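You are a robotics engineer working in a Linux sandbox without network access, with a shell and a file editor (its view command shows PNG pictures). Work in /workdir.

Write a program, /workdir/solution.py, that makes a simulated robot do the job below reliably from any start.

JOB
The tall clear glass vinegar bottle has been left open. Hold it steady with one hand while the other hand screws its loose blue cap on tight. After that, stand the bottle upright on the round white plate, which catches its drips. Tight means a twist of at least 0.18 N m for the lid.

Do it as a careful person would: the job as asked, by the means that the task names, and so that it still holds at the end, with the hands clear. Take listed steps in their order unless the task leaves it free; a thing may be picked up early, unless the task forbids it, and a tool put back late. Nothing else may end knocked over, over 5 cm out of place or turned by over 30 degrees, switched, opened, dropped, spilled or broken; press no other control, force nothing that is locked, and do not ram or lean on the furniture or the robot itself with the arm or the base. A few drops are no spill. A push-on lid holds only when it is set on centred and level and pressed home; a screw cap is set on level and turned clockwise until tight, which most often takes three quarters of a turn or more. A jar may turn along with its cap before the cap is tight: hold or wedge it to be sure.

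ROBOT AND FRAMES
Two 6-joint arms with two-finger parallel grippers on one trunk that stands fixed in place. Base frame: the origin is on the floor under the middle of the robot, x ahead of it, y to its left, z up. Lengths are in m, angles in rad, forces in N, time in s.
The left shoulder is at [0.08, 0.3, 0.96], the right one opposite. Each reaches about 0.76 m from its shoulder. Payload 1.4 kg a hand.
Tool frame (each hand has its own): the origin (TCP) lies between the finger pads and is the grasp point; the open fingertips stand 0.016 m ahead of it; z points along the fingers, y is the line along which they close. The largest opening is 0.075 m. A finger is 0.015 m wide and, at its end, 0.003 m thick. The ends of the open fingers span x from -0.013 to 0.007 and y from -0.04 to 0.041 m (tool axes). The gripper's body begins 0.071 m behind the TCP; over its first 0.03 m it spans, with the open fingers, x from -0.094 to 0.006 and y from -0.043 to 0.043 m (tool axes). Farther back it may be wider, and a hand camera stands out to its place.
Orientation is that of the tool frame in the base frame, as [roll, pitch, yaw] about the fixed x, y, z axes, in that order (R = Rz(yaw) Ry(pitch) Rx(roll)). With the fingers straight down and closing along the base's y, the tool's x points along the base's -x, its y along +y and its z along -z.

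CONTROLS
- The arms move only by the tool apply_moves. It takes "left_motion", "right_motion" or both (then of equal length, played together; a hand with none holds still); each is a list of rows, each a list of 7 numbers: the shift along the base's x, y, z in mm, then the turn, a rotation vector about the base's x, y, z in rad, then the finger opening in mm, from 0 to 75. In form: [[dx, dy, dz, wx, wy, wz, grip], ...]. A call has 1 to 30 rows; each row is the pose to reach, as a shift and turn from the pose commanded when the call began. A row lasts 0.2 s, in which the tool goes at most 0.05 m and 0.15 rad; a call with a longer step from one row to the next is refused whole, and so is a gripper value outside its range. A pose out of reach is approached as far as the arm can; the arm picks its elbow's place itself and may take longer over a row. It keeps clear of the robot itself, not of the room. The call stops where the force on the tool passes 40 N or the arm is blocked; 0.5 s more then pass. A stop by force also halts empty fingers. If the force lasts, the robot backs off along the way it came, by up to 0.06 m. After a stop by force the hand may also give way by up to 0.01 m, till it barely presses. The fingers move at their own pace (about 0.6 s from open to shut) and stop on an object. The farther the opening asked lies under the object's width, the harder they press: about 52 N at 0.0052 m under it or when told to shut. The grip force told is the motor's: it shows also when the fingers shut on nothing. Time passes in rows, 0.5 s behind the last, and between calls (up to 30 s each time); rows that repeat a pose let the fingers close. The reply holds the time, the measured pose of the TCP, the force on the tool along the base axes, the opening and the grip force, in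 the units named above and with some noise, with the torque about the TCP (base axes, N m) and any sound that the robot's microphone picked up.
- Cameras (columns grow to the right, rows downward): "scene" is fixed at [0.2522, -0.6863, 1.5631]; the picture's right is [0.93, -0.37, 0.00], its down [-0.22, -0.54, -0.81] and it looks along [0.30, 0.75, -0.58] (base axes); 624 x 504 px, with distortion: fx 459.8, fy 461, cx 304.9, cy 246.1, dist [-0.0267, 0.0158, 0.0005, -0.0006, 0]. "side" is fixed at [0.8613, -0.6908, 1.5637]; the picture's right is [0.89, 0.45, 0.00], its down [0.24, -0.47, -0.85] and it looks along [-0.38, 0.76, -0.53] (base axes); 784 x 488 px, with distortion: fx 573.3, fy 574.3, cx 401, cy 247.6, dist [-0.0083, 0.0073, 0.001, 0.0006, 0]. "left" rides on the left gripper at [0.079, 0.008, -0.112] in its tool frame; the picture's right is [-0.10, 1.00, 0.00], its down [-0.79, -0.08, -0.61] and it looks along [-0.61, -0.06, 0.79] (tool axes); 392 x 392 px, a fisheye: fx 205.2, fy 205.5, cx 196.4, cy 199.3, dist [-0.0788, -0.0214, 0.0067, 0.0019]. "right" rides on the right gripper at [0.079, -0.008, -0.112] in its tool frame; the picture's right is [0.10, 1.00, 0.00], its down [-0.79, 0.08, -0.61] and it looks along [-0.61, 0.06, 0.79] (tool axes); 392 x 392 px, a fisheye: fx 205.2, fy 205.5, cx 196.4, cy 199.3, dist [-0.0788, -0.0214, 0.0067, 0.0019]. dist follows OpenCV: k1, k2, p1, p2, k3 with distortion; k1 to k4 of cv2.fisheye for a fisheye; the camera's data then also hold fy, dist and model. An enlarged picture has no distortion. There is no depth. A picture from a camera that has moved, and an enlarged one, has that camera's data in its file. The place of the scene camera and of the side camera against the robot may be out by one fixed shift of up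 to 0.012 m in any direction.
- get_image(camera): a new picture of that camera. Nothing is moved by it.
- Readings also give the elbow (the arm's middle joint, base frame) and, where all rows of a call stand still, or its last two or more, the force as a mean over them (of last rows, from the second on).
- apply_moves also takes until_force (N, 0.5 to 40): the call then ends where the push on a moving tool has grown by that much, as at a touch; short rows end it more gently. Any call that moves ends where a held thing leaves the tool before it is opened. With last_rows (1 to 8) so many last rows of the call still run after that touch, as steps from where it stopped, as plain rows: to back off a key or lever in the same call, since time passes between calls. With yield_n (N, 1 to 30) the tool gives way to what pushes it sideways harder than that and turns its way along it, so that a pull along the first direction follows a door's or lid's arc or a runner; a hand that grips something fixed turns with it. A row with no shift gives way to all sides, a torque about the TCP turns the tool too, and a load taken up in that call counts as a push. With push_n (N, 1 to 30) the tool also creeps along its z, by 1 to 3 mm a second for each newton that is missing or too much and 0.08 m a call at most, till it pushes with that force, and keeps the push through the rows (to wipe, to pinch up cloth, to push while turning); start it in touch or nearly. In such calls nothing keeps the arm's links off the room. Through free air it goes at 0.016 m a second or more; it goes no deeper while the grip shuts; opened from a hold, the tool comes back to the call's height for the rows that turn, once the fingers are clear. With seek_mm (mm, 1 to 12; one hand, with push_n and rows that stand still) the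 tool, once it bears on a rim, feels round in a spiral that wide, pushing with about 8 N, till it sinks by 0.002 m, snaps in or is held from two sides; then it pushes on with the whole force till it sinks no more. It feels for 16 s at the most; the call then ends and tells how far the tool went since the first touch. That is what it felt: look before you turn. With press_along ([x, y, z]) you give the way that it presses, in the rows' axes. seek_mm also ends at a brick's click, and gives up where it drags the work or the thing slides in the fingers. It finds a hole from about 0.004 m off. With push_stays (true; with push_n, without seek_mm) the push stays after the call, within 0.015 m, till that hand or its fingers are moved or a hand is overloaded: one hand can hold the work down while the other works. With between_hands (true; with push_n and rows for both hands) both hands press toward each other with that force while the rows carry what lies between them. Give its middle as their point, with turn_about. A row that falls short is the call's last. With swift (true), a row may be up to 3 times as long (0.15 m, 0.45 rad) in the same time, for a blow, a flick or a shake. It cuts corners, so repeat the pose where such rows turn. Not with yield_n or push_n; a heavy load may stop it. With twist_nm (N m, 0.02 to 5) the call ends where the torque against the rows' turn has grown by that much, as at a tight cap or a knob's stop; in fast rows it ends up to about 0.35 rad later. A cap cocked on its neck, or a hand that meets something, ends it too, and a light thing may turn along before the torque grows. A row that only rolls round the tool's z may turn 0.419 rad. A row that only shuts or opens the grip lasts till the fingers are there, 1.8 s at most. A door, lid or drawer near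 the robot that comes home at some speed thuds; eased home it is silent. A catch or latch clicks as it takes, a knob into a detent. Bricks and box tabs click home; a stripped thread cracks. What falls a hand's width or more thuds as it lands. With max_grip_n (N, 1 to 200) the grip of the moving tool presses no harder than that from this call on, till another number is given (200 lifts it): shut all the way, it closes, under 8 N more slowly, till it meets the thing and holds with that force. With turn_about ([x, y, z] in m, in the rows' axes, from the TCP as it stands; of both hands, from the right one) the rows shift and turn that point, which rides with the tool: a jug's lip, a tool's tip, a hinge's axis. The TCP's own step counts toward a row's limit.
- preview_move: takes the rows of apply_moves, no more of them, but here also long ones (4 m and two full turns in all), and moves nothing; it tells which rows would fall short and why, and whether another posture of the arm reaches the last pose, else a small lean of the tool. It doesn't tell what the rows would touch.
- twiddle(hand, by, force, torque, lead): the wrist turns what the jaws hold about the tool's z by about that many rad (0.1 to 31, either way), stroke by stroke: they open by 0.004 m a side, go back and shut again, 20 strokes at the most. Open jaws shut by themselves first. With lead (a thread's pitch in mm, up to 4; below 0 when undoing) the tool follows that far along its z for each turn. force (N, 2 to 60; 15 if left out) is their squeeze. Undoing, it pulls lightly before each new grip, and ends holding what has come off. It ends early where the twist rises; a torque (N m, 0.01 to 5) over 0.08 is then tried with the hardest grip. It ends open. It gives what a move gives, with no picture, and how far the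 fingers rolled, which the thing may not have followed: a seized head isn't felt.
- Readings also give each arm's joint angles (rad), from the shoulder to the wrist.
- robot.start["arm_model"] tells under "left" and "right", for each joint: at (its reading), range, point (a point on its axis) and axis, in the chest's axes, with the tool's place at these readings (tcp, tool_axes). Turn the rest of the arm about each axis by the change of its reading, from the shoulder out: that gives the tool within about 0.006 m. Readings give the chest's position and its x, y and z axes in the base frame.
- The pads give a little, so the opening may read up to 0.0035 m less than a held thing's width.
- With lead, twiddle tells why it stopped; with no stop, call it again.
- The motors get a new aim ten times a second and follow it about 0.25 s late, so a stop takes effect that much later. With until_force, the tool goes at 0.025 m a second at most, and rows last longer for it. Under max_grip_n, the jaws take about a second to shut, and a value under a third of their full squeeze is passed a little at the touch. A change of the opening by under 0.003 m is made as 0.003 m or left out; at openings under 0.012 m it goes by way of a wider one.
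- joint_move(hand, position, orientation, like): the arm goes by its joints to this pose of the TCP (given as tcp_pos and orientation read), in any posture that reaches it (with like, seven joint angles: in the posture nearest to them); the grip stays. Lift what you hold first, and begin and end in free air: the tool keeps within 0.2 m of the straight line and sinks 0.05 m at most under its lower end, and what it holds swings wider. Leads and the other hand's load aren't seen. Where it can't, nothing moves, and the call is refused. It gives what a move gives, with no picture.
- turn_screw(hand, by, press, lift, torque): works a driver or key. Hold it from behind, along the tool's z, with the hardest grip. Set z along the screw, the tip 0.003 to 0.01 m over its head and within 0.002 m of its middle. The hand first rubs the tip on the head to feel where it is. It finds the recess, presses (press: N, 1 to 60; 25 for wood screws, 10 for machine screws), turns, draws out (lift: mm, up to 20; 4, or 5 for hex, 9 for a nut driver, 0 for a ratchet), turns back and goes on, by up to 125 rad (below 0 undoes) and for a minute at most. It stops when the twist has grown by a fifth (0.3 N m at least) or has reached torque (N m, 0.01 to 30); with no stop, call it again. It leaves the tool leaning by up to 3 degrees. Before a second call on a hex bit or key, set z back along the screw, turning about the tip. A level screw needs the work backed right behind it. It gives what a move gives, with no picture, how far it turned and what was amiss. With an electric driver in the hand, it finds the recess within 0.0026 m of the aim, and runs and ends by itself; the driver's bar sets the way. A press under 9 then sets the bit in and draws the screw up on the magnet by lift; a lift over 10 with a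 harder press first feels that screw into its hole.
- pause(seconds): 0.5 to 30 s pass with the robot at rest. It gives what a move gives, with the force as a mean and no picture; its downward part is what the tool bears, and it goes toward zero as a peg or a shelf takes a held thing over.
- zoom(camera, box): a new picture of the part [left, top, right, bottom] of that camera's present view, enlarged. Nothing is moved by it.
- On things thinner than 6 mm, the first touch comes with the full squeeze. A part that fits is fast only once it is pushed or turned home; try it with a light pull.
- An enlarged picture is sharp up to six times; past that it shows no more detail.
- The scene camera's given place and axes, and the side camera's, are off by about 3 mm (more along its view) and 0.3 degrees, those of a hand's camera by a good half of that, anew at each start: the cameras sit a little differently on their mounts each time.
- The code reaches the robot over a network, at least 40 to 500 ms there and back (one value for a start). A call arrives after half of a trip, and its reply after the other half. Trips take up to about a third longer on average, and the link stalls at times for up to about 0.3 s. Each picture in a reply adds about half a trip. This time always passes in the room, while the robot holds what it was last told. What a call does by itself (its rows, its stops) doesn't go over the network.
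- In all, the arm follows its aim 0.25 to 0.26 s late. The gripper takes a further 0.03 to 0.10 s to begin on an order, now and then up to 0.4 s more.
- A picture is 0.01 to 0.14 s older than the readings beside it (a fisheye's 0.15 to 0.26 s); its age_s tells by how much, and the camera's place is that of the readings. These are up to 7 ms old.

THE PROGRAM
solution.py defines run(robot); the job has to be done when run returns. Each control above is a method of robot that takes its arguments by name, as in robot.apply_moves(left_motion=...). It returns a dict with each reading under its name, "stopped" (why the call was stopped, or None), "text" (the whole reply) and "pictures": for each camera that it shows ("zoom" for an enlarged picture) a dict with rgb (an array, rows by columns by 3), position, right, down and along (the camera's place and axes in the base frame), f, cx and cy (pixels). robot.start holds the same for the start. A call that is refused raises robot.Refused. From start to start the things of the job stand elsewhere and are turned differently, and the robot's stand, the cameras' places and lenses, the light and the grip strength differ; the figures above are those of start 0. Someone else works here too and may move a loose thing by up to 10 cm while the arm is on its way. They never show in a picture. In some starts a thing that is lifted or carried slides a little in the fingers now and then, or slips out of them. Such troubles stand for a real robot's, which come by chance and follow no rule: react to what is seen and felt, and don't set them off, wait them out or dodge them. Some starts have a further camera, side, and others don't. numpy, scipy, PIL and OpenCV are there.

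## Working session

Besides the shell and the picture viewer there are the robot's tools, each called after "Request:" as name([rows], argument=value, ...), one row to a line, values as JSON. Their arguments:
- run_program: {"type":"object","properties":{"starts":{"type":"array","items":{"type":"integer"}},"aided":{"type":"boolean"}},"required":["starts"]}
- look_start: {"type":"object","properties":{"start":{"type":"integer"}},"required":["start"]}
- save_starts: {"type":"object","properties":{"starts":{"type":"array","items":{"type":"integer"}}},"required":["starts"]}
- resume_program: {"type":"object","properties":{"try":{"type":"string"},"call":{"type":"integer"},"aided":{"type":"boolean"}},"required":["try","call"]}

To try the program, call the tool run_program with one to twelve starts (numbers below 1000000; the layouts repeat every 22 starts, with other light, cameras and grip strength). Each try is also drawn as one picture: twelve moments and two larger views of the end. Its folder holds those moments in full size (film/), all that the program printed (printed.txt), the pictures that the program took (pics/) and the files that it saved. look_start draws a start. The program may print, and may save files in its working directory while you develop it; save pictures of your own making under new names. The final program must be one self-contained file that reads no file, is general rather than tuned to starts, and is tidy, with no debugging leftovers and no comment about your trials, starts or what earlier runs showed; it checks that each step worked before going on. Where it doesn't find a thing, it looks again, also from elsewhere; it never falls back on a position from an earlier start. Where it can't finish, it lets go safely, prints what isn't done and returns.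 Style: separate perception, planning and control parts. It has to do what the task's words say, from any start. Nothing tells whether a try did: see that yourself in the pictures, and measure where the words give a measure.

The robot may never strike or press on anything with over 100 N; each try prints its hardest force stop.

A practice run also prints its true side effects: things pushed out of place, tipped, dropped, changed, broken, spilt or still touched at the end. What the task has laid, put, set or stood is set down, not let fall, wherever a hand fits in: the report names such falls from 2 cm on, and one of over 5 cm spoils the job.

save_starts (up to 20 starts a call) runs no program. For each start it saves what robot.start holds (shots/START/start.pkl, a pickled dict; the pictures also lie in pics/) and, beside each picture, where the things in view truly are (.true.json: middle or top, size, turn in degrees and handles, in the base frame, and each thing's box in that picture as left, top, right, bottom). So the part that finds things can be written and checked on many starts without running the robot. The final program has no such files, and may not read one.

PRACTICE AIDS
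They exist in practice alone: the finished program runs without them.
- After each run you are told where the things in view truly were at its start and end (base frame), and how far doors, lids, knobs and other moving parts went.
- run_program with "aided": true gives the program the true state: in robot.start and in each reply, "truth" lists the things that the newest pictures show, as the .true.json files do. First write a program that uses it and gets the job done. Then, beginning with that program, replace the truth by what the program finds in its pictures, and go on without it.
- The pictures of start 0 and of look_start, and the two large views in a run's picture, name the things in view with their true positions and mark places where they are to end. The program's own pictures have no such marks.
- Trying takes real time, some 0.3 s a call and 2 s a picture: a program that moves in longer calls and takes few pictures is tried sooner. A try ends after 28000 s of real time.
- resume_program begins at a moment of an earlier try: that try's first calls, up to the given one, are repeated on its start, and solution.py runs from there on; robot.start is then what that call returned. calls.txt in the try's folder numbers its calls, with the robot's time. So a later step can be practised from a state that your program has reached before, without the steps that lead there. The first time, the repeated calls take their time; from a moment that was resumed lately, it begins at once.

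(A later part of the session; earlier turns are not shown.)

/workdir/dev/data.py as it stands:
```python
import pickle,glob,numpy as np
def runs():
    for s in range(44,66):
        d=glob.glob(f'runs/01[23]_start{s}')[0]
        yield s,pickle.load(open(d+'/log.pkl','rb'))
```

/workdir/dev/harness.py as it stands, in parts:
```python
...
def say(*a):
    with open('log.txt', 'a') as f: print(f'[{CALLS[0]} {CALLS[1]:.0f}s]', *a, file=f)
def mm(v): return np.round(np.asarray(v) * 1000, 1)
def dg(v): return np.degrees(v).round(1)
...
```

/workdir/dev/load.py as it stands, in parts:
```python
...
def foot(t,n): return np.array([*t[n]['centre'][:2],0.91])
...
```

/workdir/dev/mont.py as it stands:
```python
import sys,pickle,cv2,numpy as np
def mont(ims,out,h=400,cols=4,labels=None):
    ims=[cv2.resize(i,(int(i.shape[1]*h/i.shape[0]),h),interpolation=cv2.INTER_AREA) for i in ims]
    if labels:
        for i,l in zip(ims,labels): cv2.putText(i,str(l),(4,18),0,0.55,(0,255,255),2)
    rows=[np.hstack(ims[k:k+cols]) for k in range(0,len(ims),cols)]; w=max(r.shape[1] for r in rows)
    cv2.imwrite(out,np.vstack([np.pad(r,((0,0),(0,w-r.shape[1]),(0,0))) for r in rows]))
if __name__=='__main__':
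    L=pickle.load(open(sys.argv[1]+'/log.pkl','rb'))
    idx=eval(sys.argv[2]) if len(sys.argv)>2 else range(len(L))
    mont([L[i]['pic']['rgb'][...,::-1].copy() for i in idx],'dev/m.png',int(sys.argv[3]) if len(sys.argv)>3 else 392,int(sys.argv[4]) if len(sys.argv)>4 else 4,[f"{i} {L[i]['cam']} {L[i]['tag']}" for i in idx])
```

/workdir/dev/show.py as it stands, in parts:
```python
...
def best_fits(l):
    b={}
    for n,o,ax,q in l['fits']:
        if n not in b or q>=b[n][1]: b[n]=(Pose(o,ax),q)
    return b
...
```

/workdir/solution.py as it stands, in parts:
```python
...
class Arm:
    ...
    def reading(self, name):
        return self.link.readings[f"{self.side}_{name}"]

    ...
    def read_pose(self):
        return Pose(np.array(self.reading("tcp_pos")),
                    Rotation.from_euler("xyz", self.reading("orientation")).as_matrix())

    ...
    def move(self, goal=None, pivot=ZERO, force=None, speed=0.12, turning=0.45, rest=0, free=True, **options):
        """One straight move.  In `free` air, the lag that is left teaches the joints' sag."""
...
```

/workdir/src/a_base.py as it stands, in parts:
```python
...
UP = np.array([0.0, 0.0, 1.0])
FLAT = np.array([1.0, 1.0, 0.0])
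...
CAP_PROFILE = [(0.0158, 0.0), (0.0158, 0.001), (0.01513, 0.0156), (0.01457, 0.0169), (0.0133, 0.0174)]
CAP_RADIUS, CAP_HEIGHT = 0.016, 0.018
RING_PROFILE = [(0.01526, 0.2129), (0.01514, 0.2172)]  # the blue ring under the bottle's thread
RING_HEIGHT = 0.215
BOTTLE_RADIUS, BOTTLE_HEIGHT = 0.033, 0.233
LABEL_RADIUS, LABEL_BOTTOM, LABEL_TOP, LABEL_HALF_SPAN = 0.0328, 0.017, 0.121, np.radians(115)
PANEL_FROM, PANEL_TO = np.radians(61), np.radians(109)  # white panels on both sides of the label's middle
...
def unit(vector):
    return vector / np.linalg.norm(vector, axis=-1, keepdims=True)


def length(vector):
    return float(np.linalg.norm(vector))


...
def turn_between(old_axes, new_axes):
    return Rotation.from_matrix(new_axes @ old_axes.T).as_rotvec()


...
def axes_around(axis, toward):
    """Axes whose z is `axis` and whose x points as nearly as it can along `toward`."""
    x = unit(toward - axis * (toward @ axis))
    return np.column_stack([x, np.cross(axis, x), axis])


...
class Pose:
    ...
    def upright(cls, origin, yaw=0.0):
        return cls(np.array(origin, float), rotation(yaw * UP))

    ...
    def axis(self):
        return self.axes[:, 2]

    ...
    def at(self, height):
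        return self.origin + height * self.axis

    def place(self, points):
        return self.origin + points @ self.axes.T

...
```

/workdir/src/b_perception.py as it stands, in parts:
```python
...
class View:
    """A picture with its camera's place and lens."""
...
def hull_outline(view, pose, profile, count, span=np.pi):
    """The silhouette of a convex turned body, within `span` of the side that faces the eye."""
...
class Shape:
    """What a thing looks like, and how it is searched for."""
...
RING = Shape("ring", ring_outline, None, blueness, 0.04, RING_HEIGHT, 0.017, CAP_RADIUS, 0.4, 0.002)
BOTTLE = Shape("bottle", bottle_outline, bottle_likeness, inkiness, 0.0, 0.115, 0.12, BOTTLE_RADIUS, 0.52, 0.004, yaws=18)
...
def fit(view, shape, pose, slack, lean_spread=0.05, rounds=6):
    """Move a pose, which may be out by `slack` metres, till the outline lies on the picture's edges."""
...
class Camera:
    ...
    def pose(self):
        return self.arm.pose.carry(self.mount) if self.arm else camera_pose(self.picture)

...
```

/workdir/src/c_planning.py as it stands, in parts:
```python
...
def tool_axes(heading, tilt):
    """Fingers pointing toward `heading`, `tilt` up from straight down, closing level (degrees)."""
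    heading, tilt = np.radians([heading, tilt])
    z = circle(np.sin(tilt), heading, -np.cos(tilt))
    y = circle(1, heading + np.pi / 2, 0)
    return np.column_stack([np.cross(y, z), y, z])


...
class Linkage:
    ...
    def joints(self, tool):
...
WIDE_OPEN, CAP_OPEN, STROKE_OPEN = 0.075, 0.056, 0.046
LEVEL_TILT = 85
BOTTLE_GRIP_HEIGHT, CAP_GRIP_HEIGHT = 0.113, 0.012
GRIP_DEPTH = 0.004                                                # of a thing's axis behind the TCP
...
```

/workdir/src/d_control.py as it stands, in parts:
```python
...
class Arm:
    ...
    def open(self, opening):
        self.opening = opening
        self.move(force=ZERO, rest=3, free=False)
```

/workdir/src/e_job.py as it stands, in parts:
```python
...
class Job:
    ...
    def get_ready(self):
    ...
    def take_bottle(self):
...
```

View /workdir/dev/m.png

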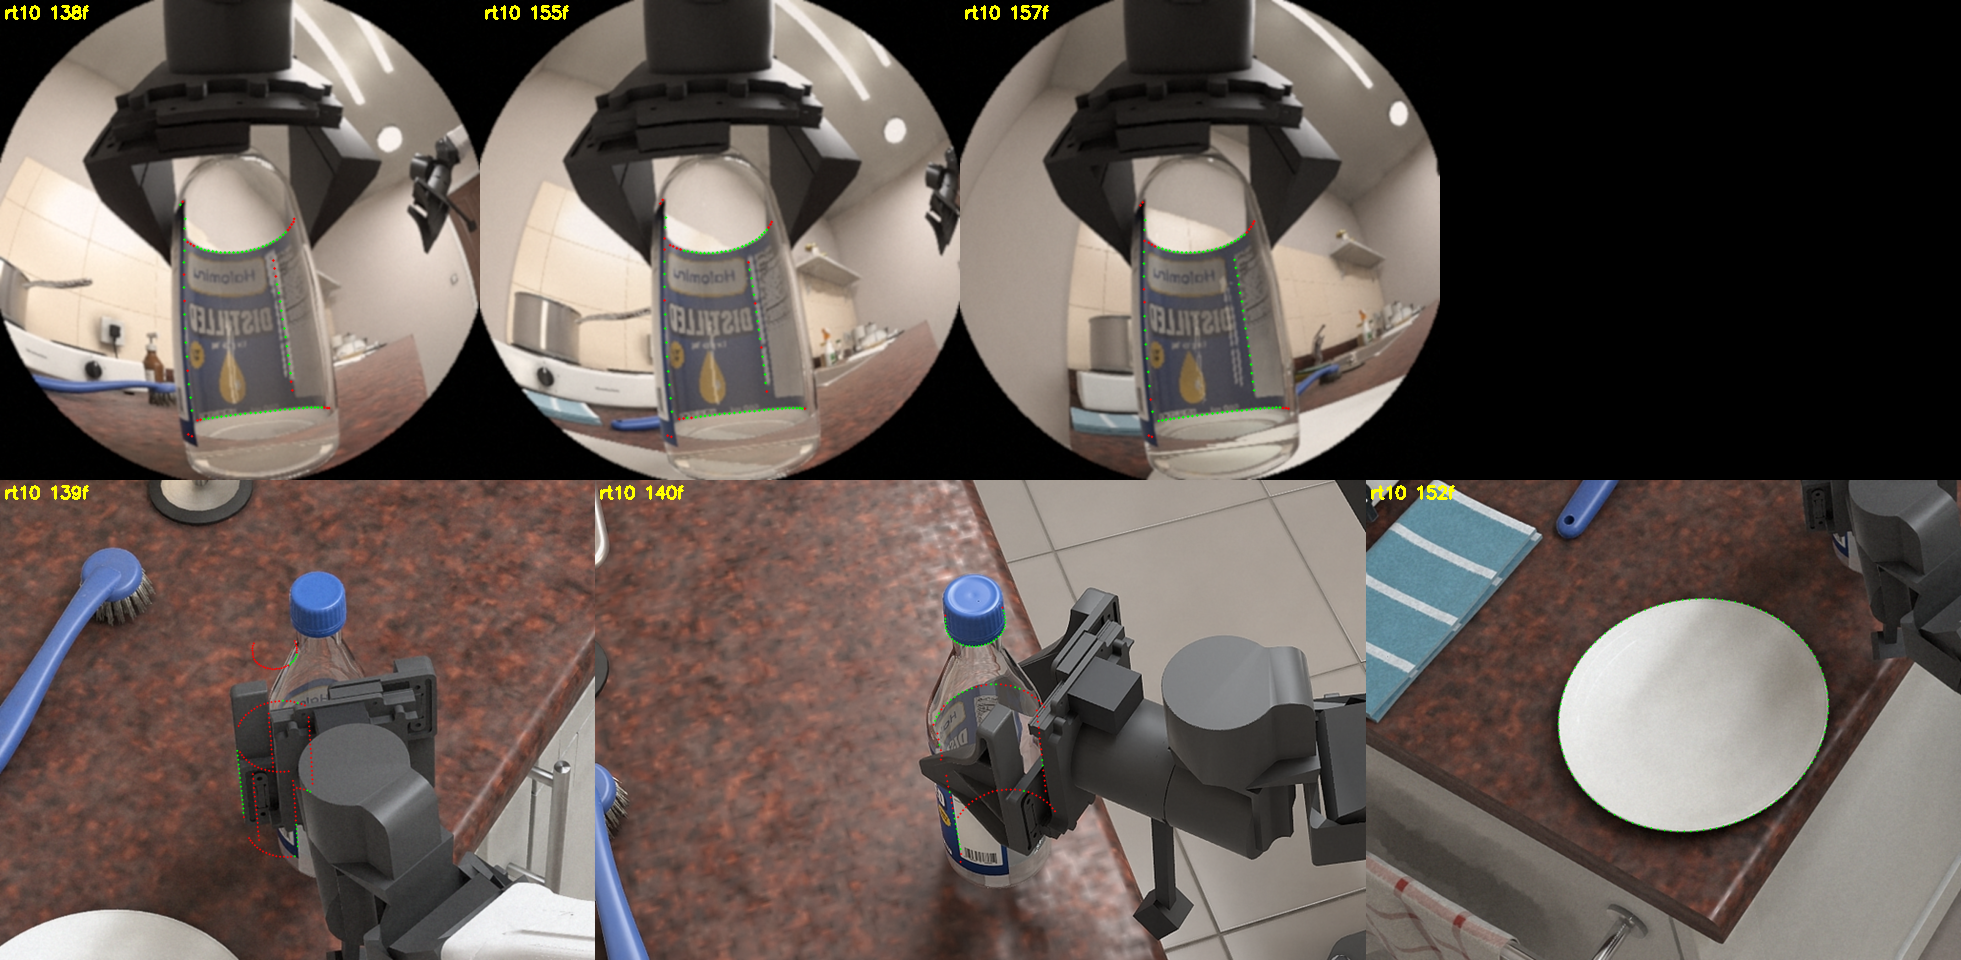

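```bash
cd /workdir; for s in 8 17; do echo == $s; sed -n '1,/work spot/p' runs/016_start$s/log.txt | grep -E "ready|bottle|learn" | tail -12 | cut -c1-170; sed -n '/expected in hand/,$p' runs/016_start$s/log.txt | sed -n '3,6p' | cut -c1-170; done; grep "in hand \[" runs/016_start3/log.txt | grep -v bottle | head -8
```

```text
== 8
[27 21s]    learn misfit [0.9 0.2 0.4] [-0.3 -0.9] offsets [ 0.1  0.   0.   0.5 -0.6 -0.4] foot [ 0.6365 -0.1313  0.9086]
[39 40s]    learn misfit [-3.1 -0.3  0.5] [-0.1 -0.7] offsets [ 0.1  0.1 -0.   0.1 -0.7 -0.3] foot [ 0.5696 -0.2803  0.9088]
[40 40s] find scene bottle [ 0.6064 -0.0451  0.8971] lean [-0.5  0.3] q 0.71 off [ -9.8  10.8 -11.6] err [-14.6   9.9 -12.9]
[42 44s] find left bottle [ 0.6227 -0.0403  0.8681] lean [ 3.3 -6.8] q 0.86 off [  7.5  12.3 -40.6] err [  1.7  14.7 -41.9]
[42 44s]    learn misfit [ 14.1  -1.3 -41.6] [ 3.3 -6.8] offsets [ 0.3 -0.5 -0.1 -5.6 -1.8 -4.6] foot [ 0.6245 -0.0623  0.9091]
[44 46s] find left bottle [ 0.6347 -0.0575  0.9106] lean [ 0.7 -1.8] q 0.83 off [10.2  4.8  1.5] err [13.7 -2.5  0.6]
[44 46s]    learn misfit [11.5  1.1  1.4] [ 0.7 -1.8] offsets [ 0.2 -0.4  0.1 -6.5 -2.2 -5.2] foot [ 0.63   -0.0645  0.9116]
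[46 48s] find left bottle [ 0.6346 -0.0599  0.9127] lean [ 1.3 -0.4] q 0.80 off [4.6 4.5 1.1] err [13.6 -4.9  2.7]
[46 48s]    learn misfit [7.2 3.6 1.1] [ 1.3 -0.4] offsets [-0.1 -0.3  0.2 -7.1 -1.8 -5.1] foot [ 0.6343 -0.0639  0.913 ]
[48 52s] bottle grip (-50, 84) [114.2  -3.6   7.4]
[49 52s] bottle in hand [ 1.4  3.3 -3. ] [-0.6  0.7] 1.0 foot [ 0.6434 -0.0607  0.9139] true [0.91, 1.143] 0 [ 0.622 -0.055  0.91 ]
[51 55s] bottle in hand [ 2.3 -1.5 -3.6] [-1.6  0.1] 1.0 foot [ 0.643  -0.0617  0.9144] true [0.91, 1.145] 1 [ 0.62  -0.058  0.91 ]
[73 84s] ring 0.92
[73 84s] in hand [10.8  0.4 -2.7] [-0.2  0.5] 0.92 0.0306
[73 84s]    learn misfit [-20.2  -2.1   0.7] [0.7 0.5] offsets [-0.1  0.2  0.1 -0.4 -1.  -0.7] foot [ 0.5768 -0.0699  0.9079]
[73 84s]   cap - mouth [20.3  1.  21.2] true [20.  1. 22.] 0 1
== 17
[29 20s]    learn misfit [-3.1  2.3 -0.5] [-3.   0.3] offsets [-0.5  0.5  0.1  2.1 -0.5  1.4] foot [ 0.6368 -0.1873  0.9127]
[40 35s]    learn misfit [-1.1 -3.4  0.8] [-2.6  0.7] offsets [-0.4  0.6  0.1  2.2 -0.3  1.7] foot [ 0.5779 -0.2809  0.9126]
[41 35s] find scene bottle [ 0.7348 -0.006   0.9017] lean [-0.1 -0.6] q 0.67 off [-10.9   0.8  -9.8] err [ 0.8 -8.  -8.3]
[43 40s] find left bottle [0.7369 0.0056 0.8935] lean [ 4.5 -1. ] q 0.91 off [ -0.8   0.2 -17.9] err [  2.9   3.6 -16.5]
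[43 40s]    learn misfit [  8.3  -1.8 -18.3] [ 4.5 -1. ] offsets [ 0.  -0.2  0.1 -3.  -0.6  0.6] foot [0.7455 0.0018 0.9137]
[45 42s] find left bottle [ 0.7434 -0.0024  0.9174] lean [ 1.4 -0.1] q 0.83 off [-2.1 -4.2  3.7] err [ 9.4 -4.4  7.4]
[45 42s]    learn misfit [ 0.7 -4.4  3.6] [ 1.4 -0.1] offsets [ 0.1  0.   0.2 -3.7 -0.7  0.9] foot [ 0.7469 -0.      0.9161]
[47 44s] find left bottle [0.7446 0.0003 0.9163] lean [ 0.9 -0. ] q 0.81 off [-2.3  0.4  0.3] err [10.6 -1.7  6.3]
[47 44s]    learn misfit [-0.5  0.3  0.2] [ 0.9 -0. ] offsets [ 0.1  0.1  0.3 -4.  -0.8  1. ] foot [ 0.7468 -0.      0.9168]
[49 48s] bottle grip (-30, 93) [113.8   0.9 -11.3]
[50 48s] bottle in hand [ 1.3 -5.1  0.9] [-1.3  0.6] 0.76 foot [ 0.7511 -0.009   0.9171] true [0.91, 1.143] 0 [ 0.737 -0.001  0.91 ]
[52 50s] bottle in hand [ 1.7 -0.1 -0.3] [-1.1  1.5] 0.78 foot [ 0.7519 -0.0072  0.9174] true [0.91, 1.144] 1 [0.739 0.001 0.91 ]
[76 84s] ring 0.93
[76 84s] in hand [11.1 -3.5 -6.8] [-1.8  0.1] 0.97 0.0298
[76 84s]    learn misfit [-17.4  -1.    2. ] [-0.8  0.3] offsets [-0.6  0.9  0.1  2.2 -0.3  1.8] foot [ 0.5784 -0.0196  0.9124]
[76 84s]   cap - mouth [15.7  0.2 22.3] true [16.  1. 22.] 1 0
[58 70s] expected in hand [10.5 -0.6 -2.1]
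[60 72s] in hand [12.5  0.2 -1. ] [2.9 0.6] 0.85 0.0308
[63 78s] in hand [11.7  0.5 -0.1] [2.9 1.4] 0.95 0.0308
[65 81s] in hand [12.1  1.1 -0.3] [0.2 2.8] 0.82 0.0308
[67 83s] in hand [12.3  1.1 -0.3] [0.7 3.3] 0.57 0.0308
[70 86s] in hand [12.   1.  -0.2] [0.7 3. ] 0.56 0.0308
[73 90s] in hand [12.   1.1  0.1] [-1.   2.9] 0.55 0.0308
[77 94s] in hand [11.9  1.2 -0.2] [0.7 3.2] 0.61 0.0308
```

```bash
cd /workdir; cat dev/load.py; cat > dev/r1.py <<'E'
from load import *
import load
from show import best_fits
def capn(view,pose): return hull_outline(view,pose,CAP_PROFILE,120,np.radians(SP))
for SP,rs in((180,1.0),(115,1.0),(115,1.0125),(125,1.0125)):
  RING_PROFILE[:]=[(0.01526*rs,0.2129),(0.01514*rs,0.2172)]
  C=Shape("cap", capn, cap_likeness, blueness, 0.06, 0.009, 0.02, CAP_RADIUS, 0.55, 0.004)
  out={'seated':[], 'above':[]}
  for d in sorted(glob.glob('runs/015*')+glob.glob('runs/016*')):
    for l in pickle.load(open(d+'/log.pkl','rb')):
        b=best_fits(l)
        if 'ring' not in b or 'cap' not in b: continue
        v=View(l['pic'],l['gains'],Pose(*l['pose']))
        r=fit(v,RING,b['ring'][0],0.002); T=l['truth']
        tc=np.array([*T['lid']['centre']]);tb=np.array(T['vinegar bottle']['centre'])
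        z=tc[2]-0.009-0.91-0.215
        c=fit(v,C,Pose.upright(r.pose.at(RING_HEIGHT)+(tc-tb)*FLAT+z*UP),0.003)
        A=axes_around(UP,r.pose.at(RING_HEIGHT)-v.eye)
        e=(c.pose.at(0.004)-0.004*UP-r.pose.at(RING_HEIGHT)-z*UP-(0 if z<0.009 else (tc-tb)*FLAT-0.005*c.pose.axis*FLAT))@A
        if z<0.03: out['seated' if z<0.009 else 'above'].append([*(e*1000),*np.degrees(c.pose.axis@A)[:2],c.support,r.support])
  for k,o in out.items(): o=np.array(o); print(SP,rs,k,len(o),np.median(o,0).round(2),o.std(0).round(2),o[:,5].min().round(2))
E
cd dev; python3 r1.py
```

```text
import sys,pickle,glob,json,time; sys.path.insert(0,'/workdir/dev')
import numpy as np, cv2
np.set_printoptions(precision=4,suppress=True,linewidth=200)
exec(''.join(open(f).read() for f in sorted(glob.glob('/workdir/src/*.py'))))
from data import runs
from mont import mont
def foot(t,n): return np.array([*t[n]['centre'][:2],0.91])
def overlay(v,shape,pose,S=2,crop=True,flip=False):
    im=cv2.resize(v.lens['rgb'][...,::-1],None,fx=S,fy=S,interpolation=cv2.INTER_CUBIC)
    P,N=shape.outline(v,pose); uv=v.project(P); off,ok=find_edges(v,shape,uv,N,2)
    for u,n,o,k in zip(uv,N,off,ok):
        cv2.circle(im,tuple(np.round((u+.5)*S-.5).astype(int)),1,(0,255,0) if k and abs(o)<1 else (0,0,255),-1)
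    if crop:
        c=((uv.min(0)+uv.max(0))/2*S).astype(int); h=int(np.ptp(uv,axis=0).max()*S*.62)+4
        im=cv2.getRectSubPix(im,(2*h,2*h),(float(c[0]),float(c[1])))
    return im[::-1,::-1].copy() if flip else im
def shots(ids=range(40)):
    for i in ids:
        s=pickle.load(open(f'/workdir/shots/{i}/start.pkl','rb')); th={}
        for f in glob.glob(f'/workdir/shots/{i}/pics/*.true.json'):
            for t in json.load(open(f))['things']: th[t['name']]=t
        yield i,s,th
def gains(L,cam): return white_balance([l for l in L if l['cam']==cam][0]['pic'])
numpy/_core/fromnumeric.py:3860: RuntimeWarning: Mean of empty slice.
  return _methods._mean(a, axis=axis, dtype=dtype,
numpy/_core/_methods.py:144: RuntimeWarning: invalid value encountered in scalar divide
  ret = ret.dtype.type(ret / rcount)
numpy/_core/_methods.py:222: RuntimeWarning: Degrees of freedom <= 0 for slice
  ret = _var(a, axis=axis, dtype=dtype, out=out, ddof=ddof,
numpy/_core/_methods.py:180: RuntimeWarning: invalid value encountered in divide
  arrmean = um.true_divide(arrmean, div, out=arrmean,
numpy/_core/_methods.py:214: RuntimeWarning: invalid value encountered in scalar divide
  ret = ret.dtype.type(ret / rcount)
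Traceback (most recent call last):
  File "/workdir/dev/r1.py", line 21, in <module>
    for k,o in out.items(): o=np.array(o); print(SP,rs,k,len(o),np.median(o,0).round(2),o.std(0).round(2),o[:,5].min().round(2))
                                                                                                          ~^^^^^
IndexError: too many indices for array: array is 1-dimensional, but 2 were indexed
```

```bash
cd /workdir; python3 dev/r1.py
```

```text
180 1.0 seated 38 [ 1.33  0.01  0.62 -0.03 -0.49  0.63  0.7 ] [0.32 0.06 0.46 0.53 0.52 0.04 0.06] 0.49
180 1.0 above 39 [1.12 0.46 0.45 0.02 0.91 0.58 0.81] [0.77 0.47 0.63 1.51 0.85 0.07 0.06] 0.42
115 1.0 seated 38 [ 1.3   0.01  0.56 -0.02 -0.58  0.87  0.7 ] [0.28 0.06 0.42 0.43 0.48 0.06 0.06] 0.63
115 1.0 above 39 [1.07 0.46 0.45 0.05 0.88 0.79 0.81] [0.67 0.47 0.39 1.22 0.84 0.08 0.06] 0.69
115 1.0125 seated 38 [-0.16  0.01 -0.22  0.02 -0.54  0.87  0.68] [0.27 0.06 0.42 0.43 0.49 0.06 0.06] 0.63
115 1.0125 above 39 [-0.33  0.46 -0.05  0.06  0.88  0.79  0.79] [0.65 0.47 0.37 1.22 0.84 0.08 0.06] 0.7
125 1.0125 seated 38 [-0.12  0.01 -0.16 -0.08 -0.51  0.84  0.68] [0.31 0.06 0.44 0.5  0.5  0.06 0.06] 0.61
125 1.0125 above 39 [-0.3   0.47 -0.06 -0.01  0.91  0.77  0.79] [0.64 0.48 0.36 1.23 0.83 0.08 0.06] 0.68
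```

```bash
cd /workdir; sed -i 's/RING_PROFILE = \[(0.01526, 0.2129), (0.01514, 0.2172)\]/RING_PROFILE = [(0.01543, 0.2129), (0.01531, 0.2172)]/' src/a_base.py; cat > dev/r2.py <<'E'
from load import *
import load
from show import best_fits
from scipy.optimize import least_squares
D=[]
for d in sorted(glob.glob('runs/014*')+glob.glob('runs/015*')+glob.glob('runs/016*')):
    L=pickle.load(open(d+'/log.pkl','rb'))
    for l in L:
        b=best_fits(l)
        if 'bottle' not in b or b['bottle'][1]<0.6 or l['n']>62 or 'vinegar bottle' not in l['truth']: continue
        T=foot(l['truth'],'vinegar bottle')
        if length(b['bottle'][0].origin-T)>0.06: continue
        v=View(l['pic'],l['gains'],Pose(*l['pose'])); depth=None
        if l['cam'] in('scene','side'):
            e=[]
            for m in L[:30]:
                bb=best_fits(m)
                for n,k in(('plate','side plate'),('cap','lid')):
                    if m['cam']==l['cam'] and n in bb and bb[n][1]>0.6 and length(bb[n][0].origin-foot(m['truth'],k))<0.03: e.append(bb[n][0].origin-foot(m['truth'],k))
            if not e: continue
            depth=T+np.mean(e,0)
        D.append((v,b['bottle'][0],depth,l['cam']))
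print(len(D))
G=load.__dict__
def ev(par,show=False):
    G['LABEL_RADIUS'],G['LABEL_BOTTOM'],G['LABEL_TOP']=par
    out={'fixed':[],'hand':[]}
    for v,p,T,c in D:
        s=fit(v,BOTTLE,p,0.005,0.01 if T is not None else 0.05)
        if T is None: out['hand'].append([s.support,0,0,0])
        else:
            A=axes_around(unit(T+0.115*UP-v.eye),UP); out['fixed'].append([s.support,*((s.pose.at(0.115)-T-0.115*UP)@A*1000)])
    print(par,[(k,len(o),np.mean(o,0).round(3)) for k,o in out.items()],np.std(out['fixed'],0).round(1))
for par in[(.0328,.017,.121),(.033,.017,.121),(.0332,.017,.121),(.0326,.017,.121),(.0328,.018,.122),(.0328,.019,.123),(.0328,.019,.122),(.0328,.020,.123),(.0328,.018,.121),(.0328,.016,.121),(.0328,.017,.122),(.0325,.020,.123)]: ev(par)
E
python3 dev/r2.py
```

```text
86
(0.0328, 0.017, 0.121) [('fixed', 36, array([ 0.723,  0.237, -0.081, 19.3  ])), ('hand', 50, array([0.787, 0.   , 0.   , 0.   ]))] [0.1 0.6 0.8 7.4]
(0.033, 0.017, 0.121) [('fixed', 36, array([ 0.72 ,  0.266, -0.072, 21.799])), ('hand', 50, array([0.789, 0.   , 0.   , 0.   ]))] [0.1 0.6 0.8 8.2]
(0.0332, 0.017, 0.121) [('fixed', 36, array([ 0.709,  0.323, -0.073, 23.456])), ('hand', 50, array([0.786, 0.   , 0.   , 0.   ]))] [0.1 0.7 0.8 9.9]
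(0.0326, 0.017, 0.121) [('fixed', 36, array([ 0.731,  0.202, -0.077, 16.832])), ('hand', 50, array([0.786, 0.   , 0.   , 0.   ]))] [0.1 0.6 0.8 6.7]
(0.0328, 0.018, 0.122) [('fixed', 36, array([ 0.764, -0.102, -0.061, 14.299])), ('hand', 50, array([0.788, 0.   , 0.   , 0.   ]))] [0.1 0.6 0.8 5.8]
(0.0328, 0.019, 0.123) [('fixed', 36, array([ 0.771, -0.436, -0.053,  7.116])), ('hand', 50, array([0.783, 0.   , 0.   , 0.   ]))] [0.1 0.5 0.8 6.1]
(0.0328, 0.019, 0.122) [('fixed', 36, array([ 0.743, -0.384, -0.07 , 13.28 ])), ('hand', 50, array([0.787, 0.   , 0.   , 0.   ]))] [0.1 0.6 0.8 6.9]
(0.0328, 0.02, 0.123) [('fixed', 36, array([ 0.773, -0.713, -0.05 ,  7.532])), ('hand', 50, array([0.792, 0.   , 0.   , 0.   ]))] [0.1 0.6 0.8 5.7]
(0.0328, 0.018, 0.121) [('fixed', 36, array([ 0.686,  0.02 , -0.129, 15.827])), ('hand', 50, array([0.785, 0.   , 0.   , 0.   ]))] [0.1 0.7 0.9 9.3]
(0.0328, 0.016, 0.121) [('fixed', 36, array([ 0.746,  0.513, -0.081, 20.58 ])), ('hand', 50, array([0.787, 0.   , 0.   , 0.   ]))] [0.1 0.6 0.8 6.7]
(0.0328, 0.017, 0.122) [('fixed', 36, array([ 0.766,  0.155, -0.079, 13.831])), ('hand', 50, array([0.785, 0.   , 0.   , 0.   ]))] [0.1 0.5 0.8 5.7]
(0.0325, 0.02, 0.123) [('fixed', 36, array([ 0.774, -0.786, -0.027,  4.145])), ('hand', 50, array([0.789, 0.   , 0.   , 0.   ]))] [0.1 0.6 0.8 4.8]
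```

```bash
cd /workdir; sed -i '$d' dev/r2.py; cat >> dev/r2.py <<'E'
for r in(.0324,.0328):
  for b in(.016,.018,.020,.022):
    for t in(.123,.1245,.126): ev((r,b,t))
E
python3 dev/r2.py | sed 's/array//g'
```

```text
86
(0.0324, 0.016, 0.123) [('fixed', 36, ([ 0.69 ,  0.189, -0.155,  5.248])), ('hand', 50, ([0.769, 0.   , 0.   , 0.   ]))] [ 0.1  0.5  0.9 10.2]
(0.0324, 0.016, 0.1245) [('fixed', 36, ([ 0.636, -0.158, -0.157,  5.478])), ('hand', 50, ([0.748, 0.   , 0.   , 0.   ]))] [ 0.1  0.9  0.9 11.7]
(0.0324, 0.016, 0.126) [('fixed', 36, ([ 0.616,  0.053, -0.247,  7.569])), ('hand', 50, ([0.72, 0.  , 0.  , 0.  ]))] [ 0.1  0.9  0.9 10.3]
(0.0324, 0.018, 0.123) [('fixed', 36, ([ 0.76 , -0.273, -0.073,  2.555])), ('hand', 50, ([0.777, 0.   , 0.   , 0.   ]))] [0.1 0.4 0.8 6.4]
(0.0324, 0.018, 0.1245) [('fixed', 36, ([ 0.67 , -0.531, -0.147, -1.703])), ('hand', 50, ([0.761, 0.   , 0.   , 0.   ]))] [ 0.1  0.7  0.9 12.1]
(0.0324, 0.018, 0.126) [('fixed', 36, ([ 0.627, -0.51 , -0.122,  1.391])), ('hand', 50, ([0.74, 0.  , 0.  , 0.  ]))] [ 0.1  0.9  0.9 10.1]
(0.0324, 0.02, 0.123) [('fixed', 36, ([ 0.775, -0.801, -0.073,  3.067])), ('hand', 50, ([0.793, 0.   , 0.   , 0.   ]))] [0.1 0.6 0.8 4.7]
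(0.0324, 0.02, 0.1245) [('fixed', 36, ([ 0.72 , -0.968, -0.139, -6.51 ])), ('hand', 50, ([0.774, 0.   , 0.   , 0.   ]))] [0.1 0.5 0.9 9.7]
(0.0324, 0.02, 0.126) [('fixed', 36, ([ 0.656, -1.148, -0.118, -4.411])), ('hand', 50, ([0.754, 0.   , 0.   , 0.   ]))] [ 0.1  0.8  0.9 12.6]
(0.0324, 0.022, 0.123) [('fixed', 36, ([ 0.726, -1.3  , -0.12 ,  1.252])), ('hand', 50, ([0.768, 0.   , 0.   , 0.   ]))] [0.1 0.8 0.8 6.8]
(0.0324, 0.022, 0.1245) [('fixed', 36, ([ 0.763, -1.463, -0.015, -7.055])), ('hand', 50, ([0.763, 0.   , 0.   , 0.   ]))] [0.1 0.5 0.8 5.9]
(0.0324, 0.022, 0.126) [('fixed', 36, ([  0.681,  -1.592,  -0.138, -12.903])), ('hand', 50, ([0.756, 0.   , 0.   , 0.   ]))] [ 0.1  0.6  0.9 12. ]
(0.0328, 0.016, 0.123) [('fixed', 36, ([ 0.718,  0.347, -0.124,  6.954])), ('hand', 50, ([0.77, 0.  , 0.  , 0.  ]))] [ 0.1  0.6  0.9 11.7]
(0.0328, 0.016, 0.1245) [('fixed', 36, ([ 0.654, -0.003, -0.123,  7.883])), ('hand', 50, ([0.754, 0.   , 0.   , 0.   ]))] [ 0.1  0.8  0.9 13.6]
(0.0328, 0.016, 0.126) [('fixed', 36, ([ 0.616,  0.193, -0.214,  9.431])), ('hand', 50, ([0.728, 0.   , 0.   , 0.   ]))] [ 0.1  1.   0.9 11.4]
(0.0328, 0.018, 0.123) [('fixed', 36, ([ 0.764, -0.146, -0.069,  5.985])), ('hand', 50, ([0.779, 0.   , 0.   , 0.   ]))] [0.1 0.5 0.8 7.6]
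(0.0328, 0.018, 0.1245) [('fixed', 36, ([ 0.688, -0.288, -0.062,  1.297])), ('hand', 50, ([0.761, 0.   , 0.   , 0.   ]))] [ 0.1  0.7  0.8 13.1]
(0.0328, 0.018, 0.126) [('fixed', 36, ([ 0.627, -0.266, -0.106,  4.09 ])), ('hand', 50, ([0.746, 0.   , 0.   , 0.   ]))] [ 0.1  0.8  0.9 10.4]
(0.0328, 0.02, 0.123) [('fixed', 36, ([ 0.773, -0.713, -0.05 ,  7.532])), ('hand', 50, ([0.792, 0.   , 0.   , 0.   ]))] [0.1 0.6 0.8 5.7]
(0.0328, 0.02, 0.1245) [('fixed', 36, ([ 0.763, -0.768, -0.067, -3.429])), ('hand', 50, ([0.778, 0.   , 0.   , 0.   ]))] [ 0.1  0.6  0.8 10.9]
(0.0328, 0.02, 0.126) [('fixed', 36, ([ 0.653, -0.864, -0.041, -1.32 ])), ('hand', 50, ([0.757, 0.   , 0.   , 0.   ]))] [ 0.1  0.7  0.8 11.8]
(0.0328, 0.022, 0.123) [('fixed', 36, ([ 0.701, -1.166, -0.15 ,  3.561])), ('hand', 50, ([0.765, 0.   , 0.   , 0.   ]))] [0.1 0.8 0.8 9. ]
(0.0328, 0.022, 0.1245) [('fixed', 36, ([ 0.784, -1.344, -0.038, -3.002])), ('hand', 50, ([0.77, 0.  , 0.  , 0.  ]))] [0.1 0.6 0.8 6.3]
(0.0328, 0.022, 0.126) [('fixed', 36, ([ 0.694, -1.436, -0.058, -8.417])), ('hand', 50, ([0.759, 0.   , 0.   , 0.   ]))] [ 0.1  0.7  0.7 12.1]
```

```bash
cd /workdir; sed -i 's/= 0.0328, 0.017, 0.121, np.radians(115)/= 0.0324, 0.02, 0.123, np.radians(115)/' src/a_base.py; sed -i 's/BOTTLE_GRIP_HEIGHT, CAP_GRIP_HEIGHT = 0.113, 0.012/BOTTLE_GRIP_HEIGHT, CAP_GRIP_HEIGHT = 0.115, 0.012/' src/c_planning.py; grep -n "LABEL_RADIUS, LABEL_BOTTOM, LABEL_TOP, L\|^RING_PROFILE" src/a_base.py
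cp src/e_job.py dev/e_job_draft.py
cat > dev/exp_block.py <<'E'

def run(robot):
    job = Job(robot); left = job.left
    job.get_ready(); job.take_bottle()
    foot = left.pose.place(job.bottle_in_hand.origin); pivot = job.bottle_in_hand.origin
    axes = tool_axes(*job.bottle_grip)
    def go(f, w, rest, tag):
        z0 = left.pose.origin
        try: left.move(Pose(f - axes @ pivot, axes), pivot, force=w * UP, speed=0.04, free=False, rest=rest)
        except Setback as e: say('BLOCK', e)
        say(tag, w, rest, 'err', mm(left.pose.place(pivot) - f), 'moved', mm(left.pose.origin - z0), 'lead', mm(left.aim.origin - left.read_pose.origin), dg(turn_between(left.read_pose.axes, left.aim.axes)), 'q', left.joints, 'aimq', left.linkage.joints(left.aim), left.reading('ft_force'))
    for w, rest in ((3.5, 1), (4.0, 1), (4.0, 4), (4.5, 1), (3.5, 1), (4.5, 3)):
        go(foot + 0.02 * UP, w, rest, 'lift')
    spot = np.array([0.64, -0.03, foot[2]])
    for w, rest in ((4.0, 1), (4.0, 4), (4.5, 3), (5.5, 3), (4, 3)):
        go(spot + 0.02 * UP, w, rest, 'near')
    go(spot, 4, 1, 'down'); go(spot, 0, 1, 'down'); left.open(WIDE_OPEN)
E
cat src/*.py dev/exp_block.py dev/harness.py > solution.py; echo "run = _wrap(run)" >> solution.py; python3 -c "import solution"
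```

```text
28:RING_PROFILE = [(0.01543, 0.2129), (0.01531, 0.2172)]  # the blue ring under the bottle's thread
31:LABEL_RADIUS, LABEL_BOTTOM, LABEL_TOP, LABEL_HALF_SPAN = 0.0324, 0.02, 0.123, np.radians(115)
```

Request:
run_program(starts=[1], aided=true)

```text
start 1: the program ran to its end; ended at 58 s after 45 calls; force stops 0; side effects: none; picture: runs/017_start1/film.png
truly, at the start (base frame, m): vinegar bottle middle [0.685, -0.051, 1.026], turned 15.0 degrees; side plate middle [0.689, 0.167, 0.92], turned 27.0 degrees; lid middle [0.69, -0.18, 0.919], turned -90.0 degrees
truly, at the end (base frame, m): vinegar bottle middle [0.654, -0.033, 1.027], turned 15.0 degrees; side plate middle [0.689, 0.167, 0.92], turned 27.0 degrees; lid middle [0.69, -0.18, 0.919], turned -90.0 degrees; dish brush middle [0.875, 0.02, 0.93], turned -86.0 degrees; sink plug middle [0.89, -0.2, 0.924], turned -90.0 degrees; right hot plate heat dial middle [1.008, -0.01, 0.953], turned to 210.0 degrees (shut 210.0, open 0.0); sponge middle [1.02, -0.215, 0.926]; dish cloth middle [0.937, 0.255, 0.916], its own corners [[0.882, 0.154, 0.913], [0.886, 0.154, 0.919], [0.888, 0.354, 0.919], [0.884, 0.354, 0.913]], 52% lying open; left hot plate heat dial middle [1.008, 0.22, 0.953], turned to 210.0 degrees (shut 210.0, open 0.0)
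truly, parts that move: right hot plate heat dial turns from 210 (shut) to 0 (open) degrees: 210 at the start, 210 to 210 on the way, 210 at the end; left hot plate heat dial turns from 210 (shut) to 0 (open) degrees: 210 at the start, 210 to 210 on the way, 210 at the end
```

```bash
cd /workdir; sed -n '/bottle grip/,$p' runs/017_start1/log.txt | cut -c1-330
```

```text
[28 24s] bottle grip (-50, 84) [114.8  -0.2   8.5]
[29 24s] bottle in hand [-0.1 -1.8 -4.3] [-0.2 -0.2] 0.87 foot [ 0.6735 -0.0529  0.9153] true [0.91, 1.143] 0 [ 0.685 -0.051  0.91 ]
[30 27s] clasp 0.0637 58.2
[31 27s] bottle in hand [ 0.1 -1.2 -4.9] [-0.3  0.1] 0.83 foot [ 0.674  -0.0532  0.9151] true [0.91, 1.143] 0 [ 0.685 -0.051  0.91 ]
[32 28s] lift 3.5 1 err [-0.5  1.6  3.8] moved [-0.7  1.6 23.8] lead [-2.6 -2.9 44.2] [-3.2 -6.1 -0.6] q [-0.4306  0.9554  0.5505  0.0778 -0.471   0.0788] aimq [-0.434   0.935   0.5227  0.0025 -0.4777  0.0703] [-10.5, 4.4, -6.8]
[33 30s] STOPPED stopped in row 3 (left hand): the arm was blocked; the commanded pose is now the measured one
[33 30s] BLOCK the left hand was stopped: stopped in row 3 (left hand): the arm was blocked; the commanded pose is now the measured one
[33 30s] lift 4.0 1 err [ -8.5   5.6 -16.9] moved [ -1.6   1.1 -21.1] lead [0. 0. 0.] [0. 0. 0.] q [-0.4305  0.9718  0.5511  0.1221 -0.469   0.0783] aimq [-0.4305  0.9718  0.5511  0.1221 -0.469   0.0783] [-1.1, 0.6, -1.1]
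[34 33s] STOPPED stopped in row 8 (left hand): the arm was blocked; the commanded pose is now the measured one
[34 33s] BLOCK the left hand was stopped: stopped in row 8 (left hand): the arm was blocked; the commanded pose is now the measured one
[34 33s] lift 4.0 4 err [-0.5  0.2  8.7] moved [ 2.7 -2.5 26. ] lead [0. 0. 0.] [0. 0. 0.] q [-0.4302  0.9782  0.4825  0.1302 -0.4771  0.0746] aimq [-0.4302  0.9782  0.4825  0.1302 -0.4771  0.0746] [0.6, -0.6, -0.8]
[35 35s] STOPPED stopped in row 6 (left hand): the arm was blocked; the commanded pose is now the measured one
[35 35s] BLOCK the left hand was stopped: stopped in row 6 (left hand): the arm was blocked; the commanded pose is now the measured one
[35 35s] lift 4.5 1 err [ 3.5 -1.   0.3] moved [ 3.1 -1.1 -8.4] lead [0. 0. 0.] [0. 0. 0.] q [-0.4308  0.9918  0.4961  0.0964 -0.4727  0.0769] aimq [-0.4308  0.9918  0.4961  0.0964 -0.4727  0.0769] [0.5, -0.8, -1.9]
[36 37s] STOPPED stopped in row 5 (left hand): the arm was blocked; the commanded pose is now the measured one
[36 37s] BLOCK the left hand was stopped: stopped in row 5 (left hand): the arm was blocked; the commanded pose is now the measured one
[36 37s] lift 3.5 1 err [ -2.2   0.9 -16.7] moved [ -1.4   0.  -17.2] lead [0. 0. 0.] [0. 0. 0.] q [-0.4315  1.0024  0.5093  0.1131 -0.4727  0.0752] aimq [-0.4315  1.0024  0.5093  0.1131 -0.4727  0.0752] [1.1, -1.1, -1.5]
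[37 40s] STOPPED stopped in row 8 (left hand): the arm was blocked; the commanded pose is now the measured one
[37 40s] BLOCK the left hand was stopped: stopped in row 8 (left hand): the arm was blocked; the commanded pose is now the measured one
[37 40s] lift 4.5 3 err [ 3.1 -1.4 -8.3] moved [ 2.3 -1.   8.6] lead [0. 0. 0.] [0. 0. 0.] q [-0.4311  1.007   0.4912  0.0983 -0.474   0.0756] aimq [-0.4311  1.007   0.4912  0.0983 -0.474   0.0756] [1.4, -0.6, -2.1]
[38 42s] STOPPED stopped in row 7 (left hand): the arm was blocked; the commanded pose is now the measured one
[38 42s] BLOCK the left hand was stopped: stopped in row 7 (left hand): the arm was blocked; the commanded pose is now the measured one
[38 42s] near 4.0 1 err [ 2.3 -3.6 -8.4] moved [-34.4  21.1  -0.1] lead [0. 0. 0.] [0. 0. 0.] q [-0.4206  0.7752  0.9112 -0.0869 -0.4884  0.0764] aimq [-0.4206  0.7752  0.9112 -0.0869 -0.4884  0.0764] [-0.5, -0.1, -2.3]
[39 45s] STOPPED stopped in row 8 (left hand): the arm was blocked; the commanded pose is now the measured one
[39 45s] BLOCK the left hand was stopped: stopped in row 8 (left hand): the arm was blocked; the commanded pose is now the measured one
[39 45s] near 4.0 4 err [  1.4  -1.9 -13.1] moved [ 0.1  1.1 -4.8] lead [0. 0. 0.] [0. 0. 0.] q [-0.4209  0.776   0.9197 -0.0857 -0.4798  0.0763] aimq [-0.4209  0.776   0.9197 -0.0857 -0.4798  0.0763] [1.0, -1.1, -1.0]
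[40 48s] STOPPED stopped in row 8 (left hand): the arm was blocked; the commanded pose is now the measured one
[40 48s] BLOCK the left hand was stopped: stopped in row 8 (left hand): the arm was blocked; the commanded pose is now the measured one
[40 48s] near 4.5 3 err [ 3.2 -2.9 -9.5] moved [ 0.5 -0.2  3.7] lead [0. 0. 0.] [0. 0. 0.] q [-0.4175  0.7773  0.9146 -0.0953 -0.4946  0.0761] aimq [-0.4175  0.7773  0.9146 -0.0953 -0.4946  0.0761] [1.1, 0.3, -1.7]
[41 51s] STOPPED stopped in row 9 (left hand): the arm was blocked; the commanded pose is now the measured one
[41 51s] BLOCK the left hand was stopped: stopped in row 9 (left hand): the arm was blocked; the commanded pose is now the measured one
[41 51s] near 5.5 3 err [ 9.2 -4.4  1.9] moved [ 2.6 -0.3 11.5] lead [0. 0. 0.] [0. 0. 0.] q [-0.4184  0.7733  0.9022 -0.1098 -0.4858  0.0773] aimq [-0.4184  0.7733  0.9022 -0.1098 -0.4858  0.0773] [0.6, -0.4, -0.8]
[42 53s] STOPPED stopped in row 7 (left hand): the arm was blocked; the commanded pose is now the measured one
[42 53s] BLOCK the left hand was stopped: stopped in row 7 (left hand): the arm was blocked; the commanded pose is now the measured one
[42 53s] near 4 3 err [-2.4 -0.4 -8.6] moved [ -6.9   2.1 -10.7] lead [0. 0. 0.] [0. 0. 0.] q [-0.4188  0.7562  0.9371 -0.0838 -0.4899  0.0768] aimq [-0.4188  0.7562  0.9371 -0.0838 -0.4899  0.0768] [0.1, -0.4, -1.5]
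[43 56s] STOPPED stopped in row 5 (left hand): the arm was blocked; the commanded pose is now the measured one
[43 56s] BLOCK the left hand was stopped: stopped in row 5 (left hand): the arm was blocked; the commanded pose is now the measured one
[43 56s] down 4 1 err [ 2.8 -2.4  0.7] moved [  2.1  -0.8 -10.5] lead [0. 0. 0.] [0. 0. 0.] q [-0.4189  0.7692  0.9815 -0.1697 -0.4888  0.078 ] aimq [-0.4189  0.7692  0.9815 -0.1697 -0.4888  0.078 ] [0.3, 0.2, -2.0]
[44 57s] down 0 1 err [ 2.8 -2.4  1.7] moved [-0.8  0.2  1.1] lead [-4.4  2.2  3.7] [ 0.   0.2 -0.1] q [-0.4193  0.7637  0.9928 -0.1824 -0.4876  0.0783] aimq [-0.4182  0.7398  1.0166 -0.1792 -0.4904  0.0768] [8.0, -2.5, -2.3]
```

```bash
cd /workdir; cat > dev/exp_block.py <<'E'

def run(robot):
    job = Job(robot); left = job.left
    job.get_ready(); job.take_bottle()
    foot = left.pose.place(job.bottle_in_hand.origin); pivot = job.bottle_in_hand.origin
    axes = tool_axes(*job.bottle_grip)
    say('true-read', mm(left.pose.origin - left.read_pose.origin), dg(turn_between(left.read_pose.axes, left.pose.axes)))
    def go(f, w, rest, tag, ax=axes):
        z0 = left.pose.origin; ok = True
        try: left.move(Pose(f - ax @ pivot, ax), pivot, force=w * UP, speed=0.04, free=False, rest=rest)
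        except Setback as e: say('BLOCK', left.link.readings['text'][:600]); ok = False
        say(tag, w, rest, 'err', mm(left.pose.place(pivot) - f), 'lead', mm(left.aim.origin - left.read_pose.origin), dg(turn_between(left.read_pose.axes, left.aim.axes)), left.reading('ft_force'))
        return ok
    for w in (-2.5, -3.5, -4.5, -5.5, -6.5, -7.5):
        if not go(foot, w, 0, 'press'): break
    go(foot, 0, 2, 'rest'); go(foot, 0, 2, 'rest')
    # lift with the hand hanging down by 6 degrees: less turn in the lead
    for w in (2.5, 3.0, 3.5, 3.75, 4.0, 4.25, 4.5):
        if not go(foot + 0.015 * UP, w, 0, 'lift'): break
    go(foot, 0, 2, 'rest'); go(foot, 0, 2, 'rest')
    left.open(WIDE_OPEN)
E
cat src/*.py dev/exp_block.py dev/harness.py > solution.py; echo "run = _wrap(run)" >> solution.py; python3 -c "import solution"
```

```text
(no output)
```

Request:
run_program(starts=[1,8], aided=true)

```text
start 1: the program ran to its end; ended at 46 s after 45 calls; force stops 0; side effects: none; picture: runs/018_start1/film.png
truly, at the start (base frame, m): vinegar bottle middle [0.685, -0.051, 1.026], turned 15.0 degrees; side plate middle [0.689, 0.167, 0.92], turned 27.0 degrees; lid middle [0.69, -0.18, 0.919], turned -90.0 degrees
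truly, at the end (base frame, m): vinegar bottle middle [0.684, -0.054, 1.027], turned 15.0 degrees; side plate middle [0.689, 0.167, 0.92], turned 27.0 degrees; lid middle [0.69, -0.18, 0.919], turned -90.0 degrees; dish brush middle [0.875, 0.02, 0.93], turned -86.0 degrees; sink plug middle [0.89, -0.2, 0.924], turned -90.0 degrees; right hot plate heat dial middle [1.008, -0.01, 0.953], turned to 210.0 degrees (shut 210.0, open 0.0); sponge middle [1.02, -0.215, 0.926]; dish cloth middle [0.937, 0.255, 0.916], its own corners [[0.882, 0.154, 0.913], [0.886, 0.154, 0.919], [0.888, 0.354, 0.919], [0.884, 0.354, 0.913]], 52% lying open; left hot plate heat dial middle [1.008, 0.22, 0.953], turned to 210.0 degrees (shut 210.0, open 0.0)
truly, parts that move: right hot plate heat dial turns from 210 (shut) to 0 (open) degrees: 210 at the start, 210 to 210 on the way, 210 at the end; left hot plate heat dial turns from 210 (shut) to 0 (open) degrees: 210 at the start, 210 to 210 on the way, 210 at the end

start 8: the program ran to its end; ended at 52 s after 48 calls; force stops 0; side effects: none; picture: runs/018_start8/film.png
truly, at the start (base frame, m): vinegar bottle middle [0.621, -0.055, 1.026], turned 164.0 degrees; side plate middle [0.619, 0.154, 0.92], turned -23.0 degrees; lid middle [0.64, -0.13, 0.919], turned -90.0 degrees; pan cupboard door middle [0.565, 0.129, 0.51], turned to 0.0 degrees (shut 0.0, open 108.0)
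truly, at the end (base frame, m): vinegar bottle middle [0.615, -0.055, 1.027], turned 161.0 degrees; side plate middle [0.619, 0.154, 0.92], turned -23.0 degrees; lid middle [0.64, -0.13, 0.919], turned -90.0 degrees; dish brush middle [0.825, 0.07, 0.93], turned -86.0 degrees; sink plug middle [0.84, -0.15, 0.924], turned -90.0 degrees; right hot plate heat dial middle [0.958, 0.04, 0.953], turned to 210.0 degrees (shut 210.0, open 0.0); sponge middle [0.97, -0.165, 0.926]
truly, parts that move: pan cupboard door turns from 0 (shut) to 108 (open) degrees: 0 at the start, 0 to 0 on the way, 0 at the end; right hot plate heat dial turns from 210 (shut) to 0 (open) degrees: 210 at the start, 210 to 210 on the way, 210 at the end
```

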